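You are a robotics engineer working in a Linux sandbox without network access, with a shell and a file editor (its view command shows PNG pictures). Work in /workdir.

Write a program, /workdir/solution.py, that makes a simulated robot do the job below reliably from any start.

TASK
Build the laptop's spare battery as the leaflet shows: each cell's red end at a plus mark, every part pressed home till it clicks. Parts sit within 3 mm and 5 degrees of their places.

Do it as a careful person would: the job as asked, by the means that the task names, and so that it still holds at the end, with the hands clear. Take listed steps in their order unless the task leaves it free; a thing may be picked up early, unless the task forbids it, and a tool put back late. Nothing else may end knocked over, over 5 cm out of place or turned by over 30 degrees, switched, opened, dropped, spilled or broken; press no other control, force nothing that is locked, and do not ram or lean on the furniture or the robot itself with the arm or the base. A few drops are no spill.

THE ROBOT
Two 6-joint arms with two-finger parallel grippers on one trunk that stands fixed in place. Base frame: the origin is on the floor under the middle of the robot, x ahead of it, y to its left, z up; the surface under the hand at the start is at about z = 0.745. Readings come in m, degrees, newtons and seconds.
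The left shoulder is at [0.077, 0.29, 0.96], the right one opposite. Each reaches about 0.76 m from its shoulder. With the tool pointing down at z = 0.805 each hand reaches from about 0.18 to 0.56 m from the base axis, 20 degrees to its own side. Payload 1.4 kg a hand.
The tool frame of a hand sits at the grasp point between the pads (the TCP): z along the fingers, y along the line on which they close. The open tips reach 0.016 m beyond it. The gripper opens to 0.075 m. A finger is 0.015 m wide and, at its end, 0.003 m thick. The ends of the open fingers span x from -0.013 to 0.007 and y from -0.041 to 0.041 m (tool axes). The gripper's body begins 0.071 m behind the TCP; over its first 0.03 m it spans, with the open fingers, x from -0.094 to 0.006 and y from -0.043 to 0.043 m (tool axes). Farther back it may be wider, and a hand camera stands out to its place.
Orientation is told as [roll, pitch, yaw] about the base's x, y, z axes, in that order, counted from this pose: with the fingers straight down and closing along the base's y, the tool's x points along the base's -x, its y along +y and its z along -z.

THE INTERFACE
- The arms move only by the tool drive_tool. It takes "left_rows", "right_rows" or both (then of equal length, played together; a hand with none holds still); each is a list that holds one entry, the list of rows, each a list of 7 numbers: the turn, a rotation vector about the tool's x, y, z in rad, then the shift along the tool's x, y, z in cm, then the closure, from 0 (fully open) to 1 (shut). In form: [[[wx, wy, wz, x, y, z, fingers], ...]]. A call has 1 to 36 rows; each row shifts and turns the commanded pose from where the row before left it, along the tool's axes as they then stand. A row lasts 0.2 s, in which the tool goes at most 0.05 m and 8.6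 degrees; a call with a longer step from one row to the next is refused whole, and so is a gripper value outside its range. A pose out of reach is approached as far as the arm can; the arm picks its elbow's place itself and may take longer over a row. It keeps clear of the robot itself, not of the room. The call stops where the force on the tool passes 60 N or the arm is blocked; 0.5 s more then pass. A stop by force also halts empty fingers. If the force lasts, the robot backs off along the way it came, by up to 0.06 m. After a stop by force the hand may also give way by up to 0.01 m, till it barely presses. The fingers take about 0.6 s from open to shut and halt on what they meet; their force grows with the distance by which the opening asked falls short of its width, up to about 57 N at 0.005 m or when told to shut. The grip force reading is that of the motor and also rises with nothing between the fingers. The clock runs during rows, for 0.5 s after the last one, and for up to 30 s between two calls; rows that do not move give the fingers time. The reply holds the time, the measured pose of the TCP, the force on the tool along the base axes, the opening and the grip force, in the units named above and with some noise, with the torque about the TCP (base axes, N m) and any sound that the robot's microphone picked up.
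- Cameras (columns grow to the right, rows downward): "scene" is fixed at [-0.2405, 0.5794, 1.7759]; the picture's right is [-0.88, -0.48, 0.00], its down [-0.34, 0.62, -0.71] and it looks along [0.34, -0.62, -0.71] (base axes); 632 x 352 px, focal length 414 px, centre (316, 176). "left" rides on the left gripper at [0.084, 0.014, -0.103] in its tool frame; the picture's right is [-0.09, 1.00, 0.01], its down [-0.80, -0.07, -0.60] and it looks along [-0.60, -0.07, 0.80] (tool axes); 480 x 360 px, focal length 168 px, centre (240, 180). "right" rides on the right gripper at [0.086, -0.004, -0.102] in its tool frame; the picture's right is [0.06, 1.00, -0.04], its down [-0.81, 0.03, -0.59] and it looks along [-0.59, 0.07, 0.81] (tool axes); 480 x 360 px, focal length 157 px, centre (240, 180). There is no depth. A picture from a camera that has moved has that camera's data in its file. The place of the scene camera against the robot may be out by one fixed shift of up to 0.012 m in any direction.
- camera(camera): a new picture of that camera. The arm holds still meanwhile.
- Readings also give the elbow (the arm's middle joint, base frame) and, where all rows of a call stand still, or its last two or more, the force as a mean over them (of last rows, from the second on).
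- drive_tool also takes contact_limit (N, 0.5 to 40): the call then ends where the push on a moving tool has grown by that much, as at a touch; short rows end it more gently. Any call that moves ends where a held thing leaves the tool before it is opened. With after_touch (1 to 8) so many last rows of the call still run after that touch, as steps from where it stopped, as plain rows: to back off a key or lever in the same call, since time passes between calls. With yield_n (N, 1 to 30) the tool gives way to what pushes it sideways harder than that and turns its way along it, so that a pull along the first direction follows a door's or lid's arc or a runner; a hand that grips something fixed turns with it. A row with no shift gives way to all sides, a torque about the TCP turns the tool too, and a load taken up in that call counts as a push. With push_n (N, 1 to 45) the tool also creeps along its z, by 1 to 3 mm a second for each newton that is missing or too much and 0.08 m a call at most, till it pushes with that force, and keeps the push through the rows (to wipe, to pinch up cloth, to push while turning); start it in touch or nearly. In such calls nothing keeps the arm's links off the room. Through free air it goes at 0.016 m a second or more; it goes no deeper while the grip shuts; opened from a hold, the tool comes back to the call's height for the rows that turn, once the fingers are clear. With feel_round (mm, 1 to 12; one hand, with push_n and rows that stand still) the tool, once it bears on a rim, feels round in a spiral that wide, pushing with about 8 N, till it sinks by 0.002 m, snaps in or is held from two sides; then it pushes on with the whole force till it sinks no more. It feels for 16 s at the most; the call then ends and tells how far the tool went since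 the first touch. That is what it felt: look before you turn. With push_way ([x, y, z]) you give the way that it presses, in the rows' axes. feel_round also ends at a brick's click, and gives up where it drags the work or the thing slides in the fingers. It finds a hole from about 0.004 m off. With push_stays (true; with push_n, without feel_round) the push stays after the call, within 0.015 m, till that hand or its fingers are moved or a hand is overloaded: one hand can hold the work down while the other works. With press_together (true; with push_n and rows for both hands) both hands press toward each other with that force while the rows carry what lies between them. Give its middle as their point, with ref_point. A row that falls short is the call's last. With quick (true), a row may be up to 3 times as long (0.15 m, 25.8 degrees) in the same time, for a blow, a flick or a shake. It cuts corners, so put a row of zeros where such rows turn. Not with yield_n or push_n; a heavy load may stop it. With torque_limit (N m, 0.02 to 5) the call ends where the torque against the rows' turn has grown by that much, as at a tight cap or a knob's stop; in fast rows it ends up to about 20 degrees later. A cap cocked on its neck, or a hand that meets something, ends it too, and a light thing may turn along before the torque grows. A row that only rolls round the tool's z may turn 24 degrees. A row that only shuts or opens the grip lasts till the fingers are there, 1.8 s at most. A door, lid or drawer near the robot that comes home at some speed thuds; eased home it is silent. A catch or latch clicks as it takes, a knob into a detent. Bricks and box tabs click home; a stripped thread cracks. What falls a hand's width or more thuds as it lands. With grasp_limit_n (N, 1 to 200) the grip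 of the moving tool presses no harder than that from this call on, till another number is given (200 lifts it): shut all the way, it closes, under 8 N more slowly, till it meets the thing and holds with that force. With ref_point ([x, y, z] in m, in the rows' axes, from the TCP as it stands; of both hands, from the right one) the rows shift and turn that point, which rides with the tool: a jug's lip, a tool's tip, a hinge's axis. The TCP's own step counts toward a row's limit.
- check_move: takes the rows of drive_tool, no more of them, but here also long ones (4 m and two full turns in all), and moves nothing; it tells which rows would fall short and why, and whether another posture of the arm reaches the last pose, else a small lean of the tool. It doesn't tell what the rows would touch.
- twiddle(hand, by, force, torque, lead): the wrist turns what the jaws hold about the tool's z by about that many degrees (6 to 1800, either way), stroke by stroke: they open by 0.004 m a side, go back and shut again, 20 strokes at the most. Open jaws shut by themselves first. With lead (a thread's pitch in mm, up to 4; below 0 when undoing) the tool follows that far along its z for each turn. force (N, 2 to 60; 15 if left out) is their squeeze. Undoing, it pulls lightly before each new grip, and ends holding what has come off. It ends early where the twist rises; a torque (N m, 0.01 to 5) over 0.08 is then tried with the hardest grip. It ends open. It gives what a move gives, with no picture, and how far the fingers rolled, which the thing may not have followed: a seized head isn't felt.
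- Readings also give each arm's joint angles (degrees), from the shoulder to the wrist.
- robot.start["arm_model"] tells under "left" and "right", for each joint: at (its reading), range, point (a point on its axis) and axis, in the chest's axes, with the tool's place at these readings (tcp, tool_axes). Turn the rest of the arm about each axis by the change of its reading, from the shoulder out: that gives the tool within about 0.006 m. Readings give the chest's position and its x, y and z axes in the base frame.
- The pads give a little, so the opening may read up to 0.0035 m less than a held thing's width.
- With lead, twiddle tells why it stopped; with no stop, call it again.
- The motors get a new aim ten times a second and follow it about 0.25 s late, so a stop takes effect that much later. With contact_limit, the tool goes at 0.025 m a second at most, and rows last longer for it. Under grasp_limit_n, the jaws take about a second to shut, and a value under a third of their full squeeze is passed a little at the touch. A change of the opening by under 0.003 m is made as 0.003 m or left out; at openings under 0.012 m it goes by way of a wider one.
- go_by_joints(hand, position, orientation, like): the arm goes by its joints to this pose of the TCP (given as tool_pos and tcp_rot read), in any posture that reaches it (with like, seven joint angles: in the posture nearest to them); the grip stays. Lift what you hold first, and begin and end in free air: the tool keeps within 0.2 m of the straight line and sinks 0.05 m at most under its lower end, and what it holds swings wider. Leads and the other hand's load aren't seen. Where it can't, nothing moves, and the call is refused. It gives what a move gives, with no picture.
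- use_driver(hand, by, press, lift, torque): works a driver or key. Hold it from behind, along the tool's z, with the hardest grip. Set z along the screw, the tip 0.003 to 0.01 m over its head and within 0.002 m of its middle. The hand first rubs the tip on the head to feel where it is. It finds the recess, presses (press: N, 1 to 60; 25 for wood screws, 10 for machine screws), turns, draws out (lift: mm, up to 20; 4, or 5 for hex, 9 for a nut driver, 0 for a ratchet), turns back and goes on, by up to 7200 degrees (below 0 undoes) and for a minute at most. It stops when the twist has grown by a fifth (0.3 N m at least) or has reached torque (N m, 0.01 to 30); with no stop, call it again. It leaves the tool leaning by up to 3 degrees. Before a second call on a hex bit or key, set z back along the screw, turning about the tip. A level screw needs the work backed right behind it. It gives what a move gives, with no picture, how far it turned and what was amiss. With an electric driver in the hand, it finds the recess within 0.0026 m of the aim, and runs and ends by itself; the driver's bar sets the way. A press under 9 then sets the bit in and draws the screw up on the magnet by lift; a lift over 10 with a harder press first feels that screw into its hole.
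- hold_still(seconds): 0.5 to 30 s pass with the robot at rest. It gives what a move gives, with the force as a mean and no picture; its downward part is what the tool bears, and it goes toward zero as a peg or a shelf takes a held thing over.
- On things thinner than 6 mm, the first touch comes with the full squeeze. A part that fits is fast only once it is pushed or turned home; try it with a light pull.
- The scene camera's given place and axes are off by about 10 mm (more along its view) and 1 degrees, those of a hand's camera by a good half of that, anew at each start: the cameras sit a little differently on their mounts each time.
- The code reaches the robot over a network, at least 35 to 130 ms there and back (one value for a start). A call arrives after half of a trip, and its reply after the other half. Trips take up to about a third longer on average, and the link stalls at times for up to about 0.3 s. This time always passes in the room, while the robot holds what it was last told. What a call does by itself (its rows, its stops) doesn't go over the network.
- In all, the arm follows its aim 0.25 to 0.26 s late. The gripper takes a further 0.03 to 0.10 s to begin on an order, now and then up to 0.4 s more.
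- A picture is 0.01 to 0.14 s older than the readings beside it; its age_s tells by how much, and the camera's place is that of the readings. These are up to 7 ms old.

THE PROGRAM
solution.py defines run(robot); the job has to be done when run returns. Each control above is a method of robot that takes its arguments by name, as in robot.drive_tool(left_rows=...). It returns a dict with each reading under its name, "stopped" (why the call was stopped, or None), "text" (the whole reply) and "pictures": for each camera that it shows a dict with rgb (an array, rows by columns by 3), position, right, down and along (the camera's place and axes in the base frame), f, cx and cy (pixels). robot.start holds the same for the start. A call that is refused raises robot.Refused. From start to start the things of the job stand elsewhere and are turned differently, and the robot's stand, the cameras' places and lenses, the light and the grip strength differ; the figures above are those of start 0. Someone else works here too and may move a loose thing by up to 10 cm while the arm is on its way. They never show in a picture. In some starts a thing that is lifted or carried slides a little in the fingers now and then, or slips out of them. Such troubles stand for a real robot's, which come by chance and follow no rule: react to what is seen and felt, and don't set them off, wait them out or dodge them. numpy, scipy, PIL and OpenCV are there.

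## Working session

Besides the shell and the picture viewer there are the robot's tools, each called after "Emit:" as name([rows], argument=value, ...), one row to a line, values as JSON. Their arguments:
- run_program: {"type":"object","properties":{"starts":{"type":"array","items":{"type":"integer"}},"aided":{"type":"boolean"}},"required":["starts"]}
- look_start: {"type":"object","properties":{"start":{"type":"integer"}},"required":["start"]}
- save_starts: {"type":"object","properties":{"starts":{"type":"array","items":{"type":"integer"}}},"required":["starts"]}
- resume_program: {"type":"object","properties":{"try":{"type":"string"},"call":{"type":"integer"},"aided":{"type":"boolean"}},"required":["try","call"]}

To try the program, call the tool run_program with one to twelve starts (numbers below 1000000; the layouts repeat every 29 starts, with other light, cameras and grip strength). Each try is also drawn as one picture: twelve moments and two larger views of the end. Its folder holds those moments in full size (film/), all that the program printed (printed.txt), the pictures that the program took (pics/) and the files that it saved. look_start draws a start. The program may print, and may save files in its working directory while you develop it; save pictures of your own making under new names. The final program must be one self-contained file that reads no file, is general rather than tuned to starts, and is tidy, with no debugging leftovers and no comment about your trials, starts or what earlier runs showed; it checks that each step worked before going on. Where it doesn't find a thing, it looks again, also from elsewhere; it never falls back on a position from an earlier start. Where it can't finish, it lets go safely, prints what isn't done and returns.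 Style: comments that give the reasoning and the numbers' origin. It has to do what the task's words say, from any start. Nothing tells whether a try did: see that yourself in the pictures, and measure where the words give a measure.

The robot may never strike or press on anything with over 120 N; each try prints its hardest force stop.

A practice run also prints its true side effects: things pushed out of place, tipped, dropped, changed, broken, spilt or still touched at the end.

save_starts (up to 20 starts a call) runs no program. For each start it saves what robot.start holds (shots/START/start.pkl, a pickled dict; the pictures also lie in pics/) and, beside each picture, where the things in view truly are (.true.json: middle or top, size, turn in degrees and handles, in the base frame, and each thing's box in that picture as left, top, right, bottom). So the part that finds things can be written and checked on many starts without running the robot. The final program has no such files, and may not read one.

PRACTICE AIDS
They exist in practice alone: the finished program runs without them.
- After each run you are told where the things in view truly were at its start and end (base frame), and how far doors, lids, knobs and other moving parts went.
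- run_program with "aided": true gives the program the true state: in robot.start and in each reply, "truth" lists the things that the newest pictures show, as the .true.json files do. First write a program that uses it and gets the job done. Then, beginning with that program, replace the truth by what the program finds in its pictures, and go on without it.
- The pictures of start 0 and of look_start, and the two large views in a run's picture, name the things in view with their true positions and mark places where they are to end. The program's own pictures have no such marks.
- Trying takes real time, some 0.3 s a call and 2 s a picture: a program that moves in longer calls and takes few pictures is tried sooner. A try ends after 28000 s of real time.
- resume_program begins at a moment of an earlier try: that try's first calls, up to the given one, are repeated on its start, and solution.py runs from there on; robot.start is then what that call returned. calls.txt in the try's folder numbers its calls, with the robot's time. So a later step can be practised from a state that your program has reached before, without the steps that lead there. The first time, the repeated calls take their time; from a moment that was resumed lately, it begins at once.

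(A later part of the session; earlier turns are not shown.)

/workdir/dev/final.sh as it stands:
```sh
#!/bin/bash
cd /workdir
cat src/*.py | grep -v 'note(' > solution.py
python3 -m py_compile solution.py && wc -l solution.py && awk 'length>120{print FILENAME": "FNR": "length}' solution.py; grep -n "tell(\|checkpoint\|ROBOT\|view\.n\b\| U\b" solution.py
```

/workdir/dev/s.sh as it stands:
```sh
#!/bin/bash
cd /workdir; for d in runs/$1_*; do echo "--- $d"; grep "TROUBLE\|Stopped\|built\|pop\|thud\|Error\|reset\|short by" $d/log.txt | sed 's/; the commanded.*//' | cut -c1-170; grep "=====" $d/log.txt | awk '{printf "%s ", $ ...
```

View /workdir/v/a.png

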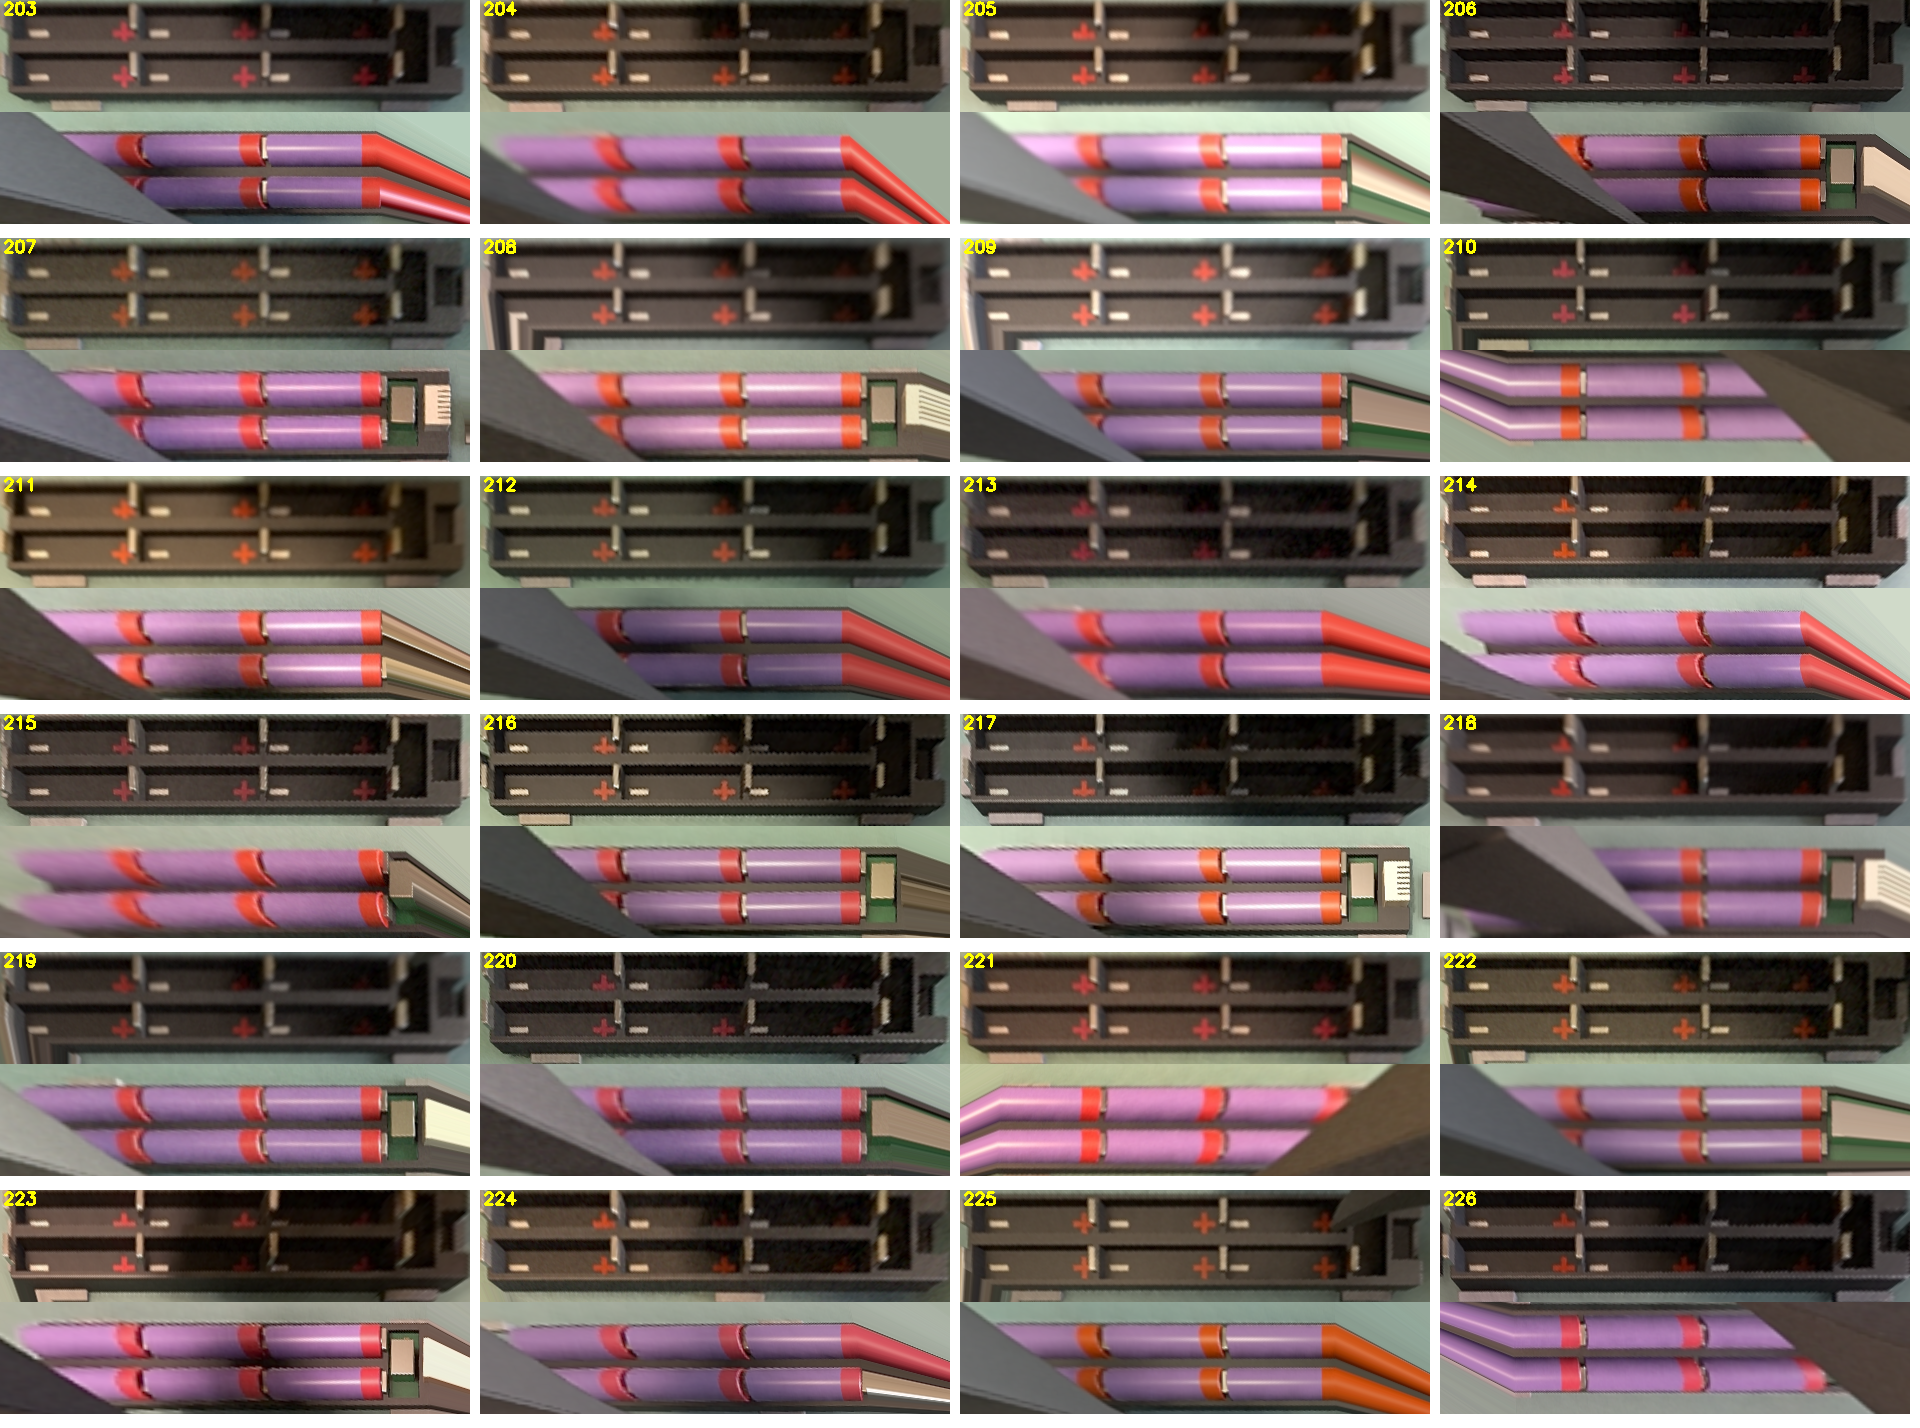

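Emit:
run_program(starts=[227,228,229,230,231,232,233,234,235,236,237,238])

```text
start 227: the simulator could not run this start; take another

start 228: the simulator could not run this start; take another

start 229: the simulator could not run this start; take another

start 230: the simulator could not run this start; take another

start 231: the simulator could not run this start; take another

start 232: the simulator could not run this start; take another

start 233: the simulator could not run this start; take another

start 234: the simulator could not run this start; take another

start 235: the simulator could not run this start; take another

start 236: the simulator could not run this start; take another

start 237: the simulator could not run this start; take another

start 238: the simulator could not run this start; take another
```

```bash
cd /workdir; dev/s.sh 062; grep -c identify runs/062*/log.txt
```

```text
--- runs/062_*
grep: runs/062_*/log.txt: No such file or directory
grep: runs/062_*/log.txt: No such file or directory
grep: runs/062*/log.txt: No such file or directory
```

```bash
cd /workdir && df -h . /tmp | cat; free -m; ls -la solution.py; python3 -m py_compile solution.py && cmp solution.py runs/061_start215/solution.py && echo same; ls runs | tail -3
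```

```text
Filesystem      Size  Used Avail Use% Mounted on
/dev/vda        252G   25G   58G  30% /
/dev/vda        252G   25G   58G  30% /
               total        used        free      shared  buff/cache   available
Mem:            3984         378        3600          13         259        3605
Swap:              0           0           0
-rw-r--r-- 1 agent agent 98780 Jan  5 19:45 solution.py
same
061_start224
061_start225
061_start226
```

Emit:
run_program(starts=[256,257])

```text
start 256: the program ran to its end; ended at 1248 s after 824 calls; force stops 0; side effects: none; picture: runs/063_start256/film.png
truly, at the start (base frame, m): battery cell middle [0.266, 0.214, 0.766], turned 93.0 degrees; battery cell middle [0.325, 0.217, 0.766], turned -87.0 degrees; battery cell middle [0.457, 0.255, 0.766], turned -62.0 degrees; battery cell middle [0.218, 0.153, 0.766], turned 79.0 degrees; battery cell middle [0.33, 0.13, 0.766], turned -87.0 degrees; battery cell middle [0.413, 0.101, 0.766], turned 41.0 degrees; guard board middle [0.359, -0.46, 0.765], turned -137.0 degrees; battery connector middle [0.229, -0.35, 0.764], turned 51.0 degrees; battery lid middle [0.489, -0.33, 0.766], turned 93.0 degrees; teal battery work board middle [0.356, -0.089, 0.754], turned -87.0 degrees; battery shell middle [0.395, -0.089, 0.768], turned -87.0 degrees; battery leaflet middle [0.703, 0.012, 0.879], turned -89.0 degrees
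truly, at the end (base frame, m): battery cell middle [0.379, -0.001, 0.77], turned -87.0 degrees; battery cell middle [0.382, -0.07, 0.771], turned -87.0 degrees; battery cell middle [0.386, -0.139, 0.772], turned -87.0 degrees; battery cell middle [0.407, -0.069, 0.771], turned -87.0 degrees; battery cell middle [0.404, 0.0, 0.77], turned -87.0 degrees; battery connector middle [0.402, -0.203, 0.773], turned -87.0 degrees; battery lid middle [0.396, -0.088, 0.774], turned -87.0 degrees; battery shell middle [0.396, -0.088, 0.768], turned -87.0 degrees; teal battery work board middle [0.356, -0.088, 0.754], turned -87.0 degrees

start 257: the program ran to its end; ended at 1029 s after 709 calls; force stops 0; side effects: none; picture: runs/063_start257/film.png
truly, at the start (base frame, m): battery cell middle [0.243, 0.368, 0.773], turned -83.0 degrees; battery cell middle [0.3, 0.374, 0.773], turned 97.0 degrees; battery cell middle [0.415, 0.4, 0.773], turned 77.0 degrees; battery cell middle [0.253, 0.281, 0.773], turned -83.0 degrees; battery cell middle [0.31, 0.287, 0.773], turned 97.0 degrees; battery cell middle [0.475, 0.29, 0.773], turned -141.0 degrees; guard board middle [0.267, -0.307, 0.772], turned 133.0 degrees; battery connector middle [0.247, -0.248, 0.771], turned -109.0 degrees; battery lid middle [0.471, -0.185, 0.773], turned -74.0 degrees; teal battery work board middle [0.349, 0.071, 0.761], turned -83.0 degrees; battery shell middle [0.387, 0.075, 0.773], turned -83.0 degrees
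truly, at the end (base frame, m): battery cell middle [0.373, 0.093, 0.776], turned -84.0 degrees; battery cell middle [0.396, 0.096, 0.776], turned -84.0 degrees; battery cell middle [0.403, 0.032, 0.776], turned -84.0 degrees; battery cell middle [0.38, 0.029, 0.776], turned -84.0 degrees; battery connector middle [0.398, -0.03, 0.776], turned -84.0 degrees; battery lid middle [0.387, 0.077, 0.779], turned -84.0 degrees
```

Emit:
run_program(starts=[258,259,260,261,262,263,264,265,266,267,268,269])

```text
start 258: the program ran to its end; ended at 1075 s after 795 calls; force stops 0; side effects: none; picture: runs/064_start258/film.png
truly, at the start (base frame, m): battery cell middle [0.225, 0.237, 0.765], turned -79.0 degrees; battery cell middle [0.352, 0.282, 0.765], turned -87.0 degrees; battery cell middle [0.42, 0.273, 0.765], turned 90.0 degrees; battery cell middle [0.259, 0.166, 0.765], turned 22.0 degrees; battery cell middle [0.351, 0.129, 0.765], turned -95.0 degrees; battery cell middle [0.41, 0.124, 0.765], turned -95.0 degrees; guard board middle [0.274, -0.349, 0.764], turned 126.0 degrees; battery connector middle [0.268, -0.434, 0.763], turned -96.0 degrees; battery lid middle [0.419, -0.401, 0.765], turned -139.0 degrees; teal battery work board middle [0.347, -0.091, 0.753], turned -95.0 degrees; battery shell middle [0.386, -0.095, 0.765], turned -95.0 degrees; battery leaflet middle [0.706, -0.017, 0.879], turned -94.0 degrees
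truly, at the end (base frame, m): battery cell middle [0.384, -0.007, 0.768], turned -95.0 degrees; battery cell middle [0.378, -0.072, 0.768], turned -95.0 degrees; battery cell middle [0.372, -0.137, 0.768], turned -95.0 degrees; battery cell middle [0.401, -0.074, 0.768], turned -95.0 degrees; battery cell middle [0.407, -0.009, 0.768], turned -95.0 degrees; battery connector middle [0.378, -0.199, 0.768], turned -95.0 degrees; battery lid middle [0.388, -0.091, 0.771], turned -95.0 degrees; battery shell middle [0.388, -0.091, 0.765], turned -95.0 degrees; teal battery work board middle [0.347, -0.091, 0.753], turned -95.0 degrees

start 259: the program ran to its end; ended at 1015 s after 728 calls; force stops 0; side effects: none; picture: runs/064_start259/film.png
truly, at the start (base frame, m): battery cell middle [0.266, 0.212, 0.761], turned -116.0 degrees; battery cell middle [0.384, 0.25, 0.761], turned -150.0 degrees; battery cell middle [0.479, 0.2, 0.761], turned -21.0 degrees; battery cell middle [0.286, 0.101, 0.762], turned -94.0 degrees; battery cell middle [0.342, 0.097, 0.762], turned 86.0 degrees; battery cell middle [0.454, 0.077, 0.761], turned 83.0 degrees; guard board middle [0.44, -0.365, 0.76], turned -40.0 degrees; battery connector middle [0.217, -0.485, 0.759], turned -142.0 degrees; battery lid middle [0.432, -0.492, 0.761], turned -27.0 degrees; battery shell middle [0.381, -0.125, 0.761], turned -94.0 degrees; teal battery work board middle [0.341, -0.122, 0.748], turned -94.0 degrees; battery leaflet middle [0.684, -0.13, 0.874], turned -90.0 degrees
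truly, at the end (base frame, m): battery cell middle [0.363, -0.178, 0.764], turned -94.0 degrees; battery connector middle [0.372, -0.248, 0.765], turned -94.0 degrees; battery lid middle [0.381, -0.125, 0.768], turned -94.0 degrees; water bottle middle [-0.072, 0.596, 0.953], turned 48.0 degrees; battery shell middle [0.381, -0.125, 0.761], turned -94.0 degrees; teal battery work board middle [0.341, -0.122, 0.748], turned -94.0 degrees

start 260: the program ran to its end; ended at 1081 s after 778 calls; force stops 0; side effects: none; picture: runs/064_start260/film.png
truly, at the start (base frame, m): battery cell middle [0.343, 0.357, 0.759], turned 107.0 degrees; battery cell middle [0.404, 0.37, 0.759], turned 84.0 degrees; battery cell middle [0.458, 0.349, 0.759], turned 57.0 degrees; battery cell middle [0.253, 0.189, 0.759], turned -95.0 degrees; battery cell middle [0.375, 0.215, 0.759], turned -96.0 degrees; battery cell middle [0.514, 0.253, 0.759], turned 148.0 degrees; guard board middle [0.226, -0.301, 0.757], turned 10.0 degrees; battery connector middle [0.284, -0.357, 0.757], turned -110.0 degrees; battery lid middle [0.426, -0.327, 0.759], turned -44.0 degrees; battery shell middle [0.407, -0.014, 0.759], turned -96.0 degrees; teal battery work board middle [0.368, -0.01, 0.747], turned -96.0 degrees
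truly, at the end (base frame, m): battery cell middle [0.406, 0.072, 0.764], turned -96.0 degrees; battery cell middle [0.421, 0.005, 0.763], turned -96.0 degrees; battery cell middle [0.414, -0.059, 0.762], turned -97.0 degrees; battery cell middle [0.398, 0.008, 0.765], turned -96.0 degrees; battery cell middle [0.429, 0.07, 0.762], turned -97.0 degrees; battery cell middle [0.391, -0.057, 0.764], turned -97.0 degrees; guard board middle [0.398, -0.1, 0.765], turned -97.0 degrees; battery connector middle [0.395, -0.118, 0.763], turned -96.0 degrees; battery lid middle [0.408, -0.011, 0.766], turned -96.0 degrees

start 261: the program ran to its end; ended at 903 s after 661 calls; force stops 0; side effects: none; picture: runs/064_start261/film.png
truly, at the start (base frame, m): battery cell middle [0.326, 0.294, 0.765], turned 86.0 degrees; battery cell middle [0.411, 0.298, 0.765], turned 105.0 degrees; battery cell middle [0.522, 0.273, 0.765], turned -19.0 degrees; battery cell middle [0.319, 0.205, 0.765], turned 86.0 degrees; battery cell middle [0.403, 0.188, 0.765], turned -115.0 degrees; battery cell middle [0.489, 0.172, 0.765], turned 0.0 degrees; guard board middle [0.375, -0.304, 0.764], turned 49.0 degrees; battery connector middle [0.265, -0.253, 0.763], turned 106.0 degrees; battery lid middle [0.447, -0.357, 0.765], turned -84.0 degrees; battery shell middle [0.414, -0.023, 0.769], turned -94.0 degrees; teal battery work board middle [0.375, -0.024, 0.753], turned -94.0 degrees; battery leaflet middle [0.715, -0.085, 0.878], turned -85.0 degrees
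truly, at the end (base frame, m): battery cell middle [0.425, -0.068, 0.772], turned -97.0 degrees; battery cell middle [0.409, 0.006, 0.772], turned -97.0 degrees; battery cell middle [0.434, 0.003, 0.772], turned -97.0 degrees; battery cell middle [0.4, -0.064, 0.772], turned -97.0 degrees; guard board middle [0.407, -0.112, 0.774], turned -98.0 degrees; battery connector middle [0.404, -0.132, 0.772], turned -97.0 degrees; battery lid middle [0.419, -0.015, 0.776], turned -97.0 degrees

start 262: the program ran to its end; ended at 1016 s after 692 calls; force stops 0; side effects: none; picture: runs/064_start262/film.png
truly, at the start (base frame, m): battery cell middle [0.375, 0.365, 0.758], turned 42.0 degrees; battery cell middle [0.419, 0.338, 0.758], turned 85.0 degrees; battery cell middle [0.535, 0.363, 0.758], turned 91.0 degrees; battery cell middle [0.381, 0.187, 0.758], turned -43.0 degrees; battery cell middle [0.452, 0.171, 0.758], turned -53.0 degrees; battery cell middle [0.498, 0.258, 0.758], turned -5.0 degrees; guard board middle [0.306, -0.281, 0.757], turned 109.0 degrees; battery connector middle [0.414, -0.219, 0.756], turned -144.0 degrees; battery lid middle [0.499, -0.262, 0.758], turned 78.0 degrees; teal battery work board middle [0.446, 0.007, 0.746], turned -94.0 degrees; battery shell middle [0.485, 0.005, 0.758], turned -94.0 degrees
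truly, at the end (base frame, m): battery cell middle [0.476, 0.09, 0.761], turned -93.0 degrees; battery cell middle [0.496, 0.024, 0.761], turned -94.0 degrees; battery cell middle [0.5, 0.089, 0.761], turned -94.0 degrees; battery cell middle [0.468, -0.039, 0.761], turned -93.0 degrees; battery cell middle [0.472, 0.026, 0.761], turned -93.0 degrees; battery cell middle [0.492, -0.04, 0.761], turned -94.0 degrees; battery connector middle [0.476, -0.1, 0.761], turned -94.0 degrees; battery lid middle [0.483, 0.007, 0.764], turned -94.0 degrees

start 263: the program ran to its end; ended at 1264 s after 872 calls; force stops 0; side effects: none; picture: runs/064_start263/film.png
truly, at the start (base frame, m): battery cell middle [0.288, 0.258, 0.775], turned -83.0 degrees; battery cell middle [0.387, 0.266, 0.775], turned -81.0 degrees; battery cell middle [0.476, 0.164, 0.775], turned -80.0 degrees; battery cell middle [0.346, 0.109, 0.775], turned 97.0 degrees; battery cell middle [0.376, 0.151, 0.775], turned -85.0 degrees; battery cell middle [0.52, 0.175, 0.775], turned 98.0 degrees; guard board middle [0.26, -0.412, 0.763], turned -163.0 degrees; battery connector middle [0.348, -0.292, 0.773], turned -34.0 degrees; battery lid middle [0.483, -0.359, 0.775], turned 175.0 degrees; teal battery work board middle [0.41, -0.061, 0.762], turned -85.0 degrees; battery shell middle [0.446, -0.057, 0.778], turned -85.0 degrees
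truly, at the end (base frame, m): battery cell middle [0.426, 0.025, 0.782], turned -88.0 degrees; battery cell middle [0.43, -0.113, 0.782], turned -88.0 degrees; battery lid middle [0.441, -0.063, 0.785], turned -88.0 degrees; water bottle middle [-0.11, 0.572, 0.966], turned 38.0 degrees

start 264: the program ran to its end; ended at 1127 s after 836 calls; force stops 1, the hardest at 60 N; side effects: none; picture: runs/064_start264/film.png
truly, at the start (base frame, m): battery cell middle [0.374, 0.355, 0.764], turned 70.0 degrees; battery cell middle [0.477, 0.35, 0.764], turned -93.0 degrees; battery cell middle [0.572, 0.353, 0.764], turned -75.0 degrees; battery cell middle [0.361, 0.225, 0.764], turned 81.0 degrees; battery cell middle [0.473, 0.265, 0.764], turned -93.0 degrees; battery cell middle [0.575, 0.194, 0.764], turned -71.0 degrees; guard board middle [0.335, -0.288, 0.763], turned -21.0 degrees; battery connector middle [0.358, -0.229, 0.762], turned -67.0 degrees; battery lid middle [0.529, -0.218, 0.764], turned -103.0 degrees; teal battery work board middle [0.477, 0.05, 0.752], turned -93.0 degrees; battery shell middle [0.515, 0.046, 0.766], turned -93.0 degrees
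truly, at the end (base frame, m): battery lid middle [0.515, 0.045, 0.772], turned -93.0 degrees; water bottle middle [0.051, 0.712, 0.956], turned 20.0 degrees

start 265: the program ran to its end; ended at 1068 s after 753 calls; force stops 0; side effects: none; picture: runs/064_start265/film.png
truly, at the start (base frame, m): battery cell middle [0.293, 0.33, 0.766], turned 91.0 degrees; battery cell middle [0.349, 0.331, 0.766], turned -89.0 degrees; battery cell middle [0.402, 0.4, 0.766], turned -128.0 degrees; battery cell middle [0.295, 0.242, 0.766], turned 91.0 degrees; battery cell middle [0.351, 0.243, 0.766], turned -89.0 degrees; battery cell middle [0.505, 0.236, 0.766], turned -153.0 degrees; guard board middle [0.257, -0.218, 0.764], turned 61.0 degrees; battery connector middle [0.32, -0.226, 0.764], turned -20.0 degrees; battery lid middle [0.412, -0.291, 0.766], turned -99.0 degrees; teal battery work board middle [0.37, 0.024, 0.754], turned -89.0 degrees; battery shell middle [0.407, 0.025, 0.766], turned -89.0 degrees; battery leaflet middle [0.714, 0.13, 0.879], turned -87.0 degrees
truly, at the end (base frame, m): battery cell middle [0.418, 0.107, 0.769], turned -89.0 degrees; battery cell middle [0.396, -0.023, 0.769], turned -89.0 degrees; battery lid middle [0.407, 0.024, 0.772], turned -89.0 degrees

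start 266: the program ran to its end; ended at 1170 s after 785 calls; force stops 0; side effects: none; picture: runs/064_start266/film.png
truly, at the start (base frame, m): battery cell middle [0.252, 0.303, 0.765], turned -155.0 degrees; battery cell middle [0.348, 0.308, 0.765], turned -160.0 degrees; battery cell middle [0.479, 0.267, 0.765], turned -177.0 degrees; battery cell middle [0.278, 0.145, 0.766], turned 87.0 degrees; battery cell middle [0.366, 0.194, 0.765], turned 73.0 degrees; battery cell middle [0.491, 0.208, 0.765], turned 7.0 degrees; guard board middle [0.253, -0.441, 0.764], turned 130.0 degrees; battery connector middle [0.23, -0.33, 0.764], turned 0.0 degrees; battery lid middle [0.421, -0.411, 0.766], turned 96.0 degrees; battery shell middle [0.375, -0.079, 0.765], turned -93.0 degrees; teal battery work board middle [0.337, -0.077, 0.754], turned -93.0 degrees; battery leaflet middle [0.694, -0.056, 0.879], turned -97.0 degrees
truly, at the end (base frame, m): battery cell middle [0.36, -0.122, 0.769], turned -93.0 degrees; battery cell middle [0.368, 0.007, 0.769], turned -93.0 degrees; battery cell middle [0.364, -0.058, 0.769], turned -93.0 degrees; battery cell middle [0.384, -0.124, 0.771], turned -93.0 degrees; battery cell middle [0.391, 0.006, 0.771], turned -93.0 degrees; battery cell middle [0.388, -0.059, 0.771], turned -94.0 degrees; guard board middle [0.369, -0.166, 0.772], turned -93.0 degrees; battery connector middle [0.368, -0.184, 0.77], turned -93.0 degrees; battery lid middle [0.375, -0.076, 0.773], turned -93.0 degrees

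start 267: the program ran to its end; ended at 1074 s after 745 calls; force stops 0; side effects: none; picture: runs/064_start267/film.png
truly, at the start (base frame, m): battery cell middle [0.25, 0.338, 0.771], turned 51.0 degrees; battery cell middle [0.328, 0.275, 0.771], turned 89.0 degrees; battery cell middle [0.415, 0.346, 0.771], turned 171.0 degrees; battery cell middle [0.267, 0.187, 0.771], turned -91.0 degrees; battery cell middle [0.327, 0.201, 0.771], turned 88.0 degrees; battery cell middle [0.424, 0.151, 0.771], turned -92.0 degrees; guard board middle [0.249, -0.358, 0.769], turned 147.0 degrees; battery connector middle [0.217, -0.32, 0.769], turned 111.0 degrees; battery lid middle [0.385, -0.273, 0.771], turned -41.0 degrees; battery shell middle [0.377, -0.037, 0.77], turned -91.0 degrees; teal battery work board middle [0.338, -0.037, 0.759], turned -91.0 degrees; battery leaflet middle [0.678, -0.056, 0.884], turned -95.0 degrees
truly, at the end (base frame, m): battery cell middle [0.367, -0.014, 0.773], turned -91.0 degrees; battery cell middle [0.39, -0.015, 0.773], turned -91.0 degrees; battery cell middle [0.365, -0.08, 0.773], turned -91.0 degrees; battery cell middle [0.389, -0.08, 0.774], turned -91.0 degrees; battery cell middle [0.369, 0.051, 0.773], turned -91.0 degrees; battery cell middle [0.392, 0.05, 0.774], turned -91.0 degrees; guard board middle [0.376, -0.123, 0.775], turned -91.0 degrees; battery connector middle [0.375, -0.141, 0.774], turned -92.0 degrees; battery lid middle [0.378, -0.033, 0.777], turned -92.0 degrees

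start 268: the program ran to its end; ended at 993 s after 719 calls; force stops 1, the hardest at 60 N; side effects: none; picture: runs/064_start268/film.png
truly, at the start (base frame, m): battery cell middle [0.263, 0.19, 0.768], turned -92.0 degrees; battery cell middle [0.323, 0.188, 0.768], turned 88.0 degrees; battery cell middle [0.429, 0.243, 0.768], turned 43.0 degrees; battery cell middle [0.28, 0.067, 0.768], turned -104.0 degrees; battery cell middle [0.32, 0.103, 0.768], turned 88.0 degrees; battery cell middle [0.465, 0.11, 0.768], turned 45.0 degrees; guard board middle [0.18, -0.415, 0.767], turned 3.0 degrees; battery connector middle [0.228, -0.38, 0.767], turned 125.0 degrees; battery lid middle [0.384, -0.425, 0.769], turned -9.0 degrees; battery shell middle [0.369, -0.113, 0.768], turned -92.0 degrees; teal battery work board middle [0.329, -0.112, 0.756], turned -92.0 degrees; battery leaflet middle [0.668, -0.218, 0.881], turned -83.0 degrees; hinge pack middle [0.525, -0.38, 0.63], turned -47.0 degrees; socket pack middle [0.584, -0.318, 0.631], turned -44.0 degrees
truly, at the end (base frame, m): battery cell middle [0.38, -0.162, 0.771], turned -92.0 degrees; battery cell middle [0.36, -0.028, 0.771], turned -91.0 degrees; battery cell middle [0.384, -0.029, 0.771], turned -92.0 degrees; battery cell middle [0.382, -0.095, 0.771], turned -92.0 degrees; battery cell middle [0.358, -0.094, 0.771], turned -92.0 degrees; battery connector middle [0.366, -0.224, 0.771], turned -93.0 degrees; battery lid middle [0.37, -0.113, 0.774], turned -92.0 degrees; battery shell middle [0.37, -0.113, 0.768], turned -92.0 degrees; teal battery work board middle [0.33, -0.112, 0.756], turned -92.0 degrees; water bottle middle [-0.114, 0.564, 0.96],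 turned 31.0 degrees; hinge pack middle [0.525, -0.38, 0.63], turned -47.0 degrees

start 269: the program ran to its end; ended at 987 s after 707 calls; force stops 0; side effects: none; picture: runs/064_start269/film.png
truly, at the start (base frame, m): battery cell middle [0.305, 0.292, 0.763], turned 123.0 degrees; battery cell middle [0.421, 0.317, 0.763], turned -91.0 degrees; battery cell middle [0.532, 0.254, 0.763], turned 6.0 degrees; battery cell middle [0.305, 0.172, 0.763], turned 91.0 degrees; battery cell middle [0.386, 0.237, 0.766], turned -17.0 degrees; battery cell middle [0.526, 0.201, 0.763], turned 100.0 degrees; guard board middle [0.319, -0.292, 0.761], turned -141.0 degrees; battery connector middle [0.394, -0.208, 0.761], turned 84.0 degrees; battery lid middle [0.543, -0.317, 0.763], turned -96.0 degrees; teal battery work board middle [0.428, 0.016, 0.751], turned -91.0 degrees; battery shell middle [0.465, 0.015, 0.762], turned -91.0 degrees
truly, at the end (base frame, m): battery cell middle [0.452, -0.031, 0.765], turned -91.0 degrees; battery connector middle [0.462, -0.093, 0.765], turned -92.0 degrees; battery lid middle [0.465, 0.016, 0.768], turned -91.0 degrees; water bottle middle [-0.018, 0.718, 0.955], turned 48.0 degrees
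```

```bash
cd /workdir; dev/s.sh 063; dev/s.sh 064; grep -c identify runs/06[34]*/log.txt
```

```text
--- runs/063_start256
TROUBLE 224 the cell is not where it was
TROUBLE 233 the cell is not where it was
TROUBLE 394 the cell is not where it was
TROUBLE 466 the cell is not where it was
TROUBLE 727 the connector is not where it was
The battery is built: every part has clicked home.
80 144 220 326 391 462 560 611 779 
--- runs/063_start257
The battery is built: every part has clicked home.
91 160 226 294 362 425 517 573 657 
--- runs/064_start258
TROUBLE 321 the cell is not where it was
The battery is built: every part has clicked home.
76 158 223 317 393 491 586 671 749 
--- runs/064_start259
   [723] ["right hand out of reach, approached as far as the arm can: row 1 (row 1: the arm can't take that pose from this posture; short by 0.0 m and 4.0 degrees)"]
  reset False [-0.2 -0.1 -0.8]
The battery is built: every part has clicked home.
87 156 228 301 369 441 539 586 678 
--- runs/064_start260
The battery is built: every part has clicked home.
88 159 225 296 361 429 525 608 697 
--- runs/064_start261
The battery is built: every part has clicked home.
72 143 203 282 347 411 483 528 609 
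--- runs/064_start262
TROUBLE 404 the cell is not where it was
The battery is built: every part has clicked home.
76 144 211 276 341 401 469 515 645 
--- runs/064_start263
The battery is built: every part has clicked home.
140 207 273 337 423 489 586 734 822 
--- runs/064_start264
  reset False [0.1 1.2 0.6]
TROUBLE 109 stopped in row 5 (left hand): the held thing left the tool
  reset False [-0.4 -0.9  0.2]
TROUBLE 198 stopped in row 6 (left hand): the held thing left the tool
TROUBLE 428 the cell is not where it was
  reset False [ 3.7 -1.7 -0.7]
The battery is built: every part has clicked home.
95 186 289 364 425 498 590 668 759 
--- runs/064_start265
The battery is built: every part has clicked home.
88 162 229 299 363 453 542 616 700 
--- runs/064_start266
The battery is built: every part has clicked home.
72 141 208 275 371 467 556 629 735 
--- runs/064_start267
The battery is built: every part has clicked home.
68 135 203 280 350 411 510 592 672 
--- runs/064_start268
  reset False [-2.9  2.7  0.1]
The battery is built: every part has clicked home.
79 150 214 294 358 427 497 576 670 
--- runs/064_start269
The battery is built: every part has clicked home.
95 162 228 302 367 429 520 567 658 
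runs/063_start256/log.txt:9
runs/063_start257/log.txt:6
runs/064_start258/log.txt:6
runs/064_start259/log.txt:6
runs/064_start260/log.txt:7
runs/064_start261/log.txt:6
runs/064_start262/log.txt:6
runs/064_start263/log.txt:20
runs/064_start264/log.txt:7
runs/064_start265/log.txt:6
runs/064_start266/log.txt:7
runs/064_start267/log.txt:6
runs/064_start268/log.txt:7
runs/064_start269/log.txt:8
```

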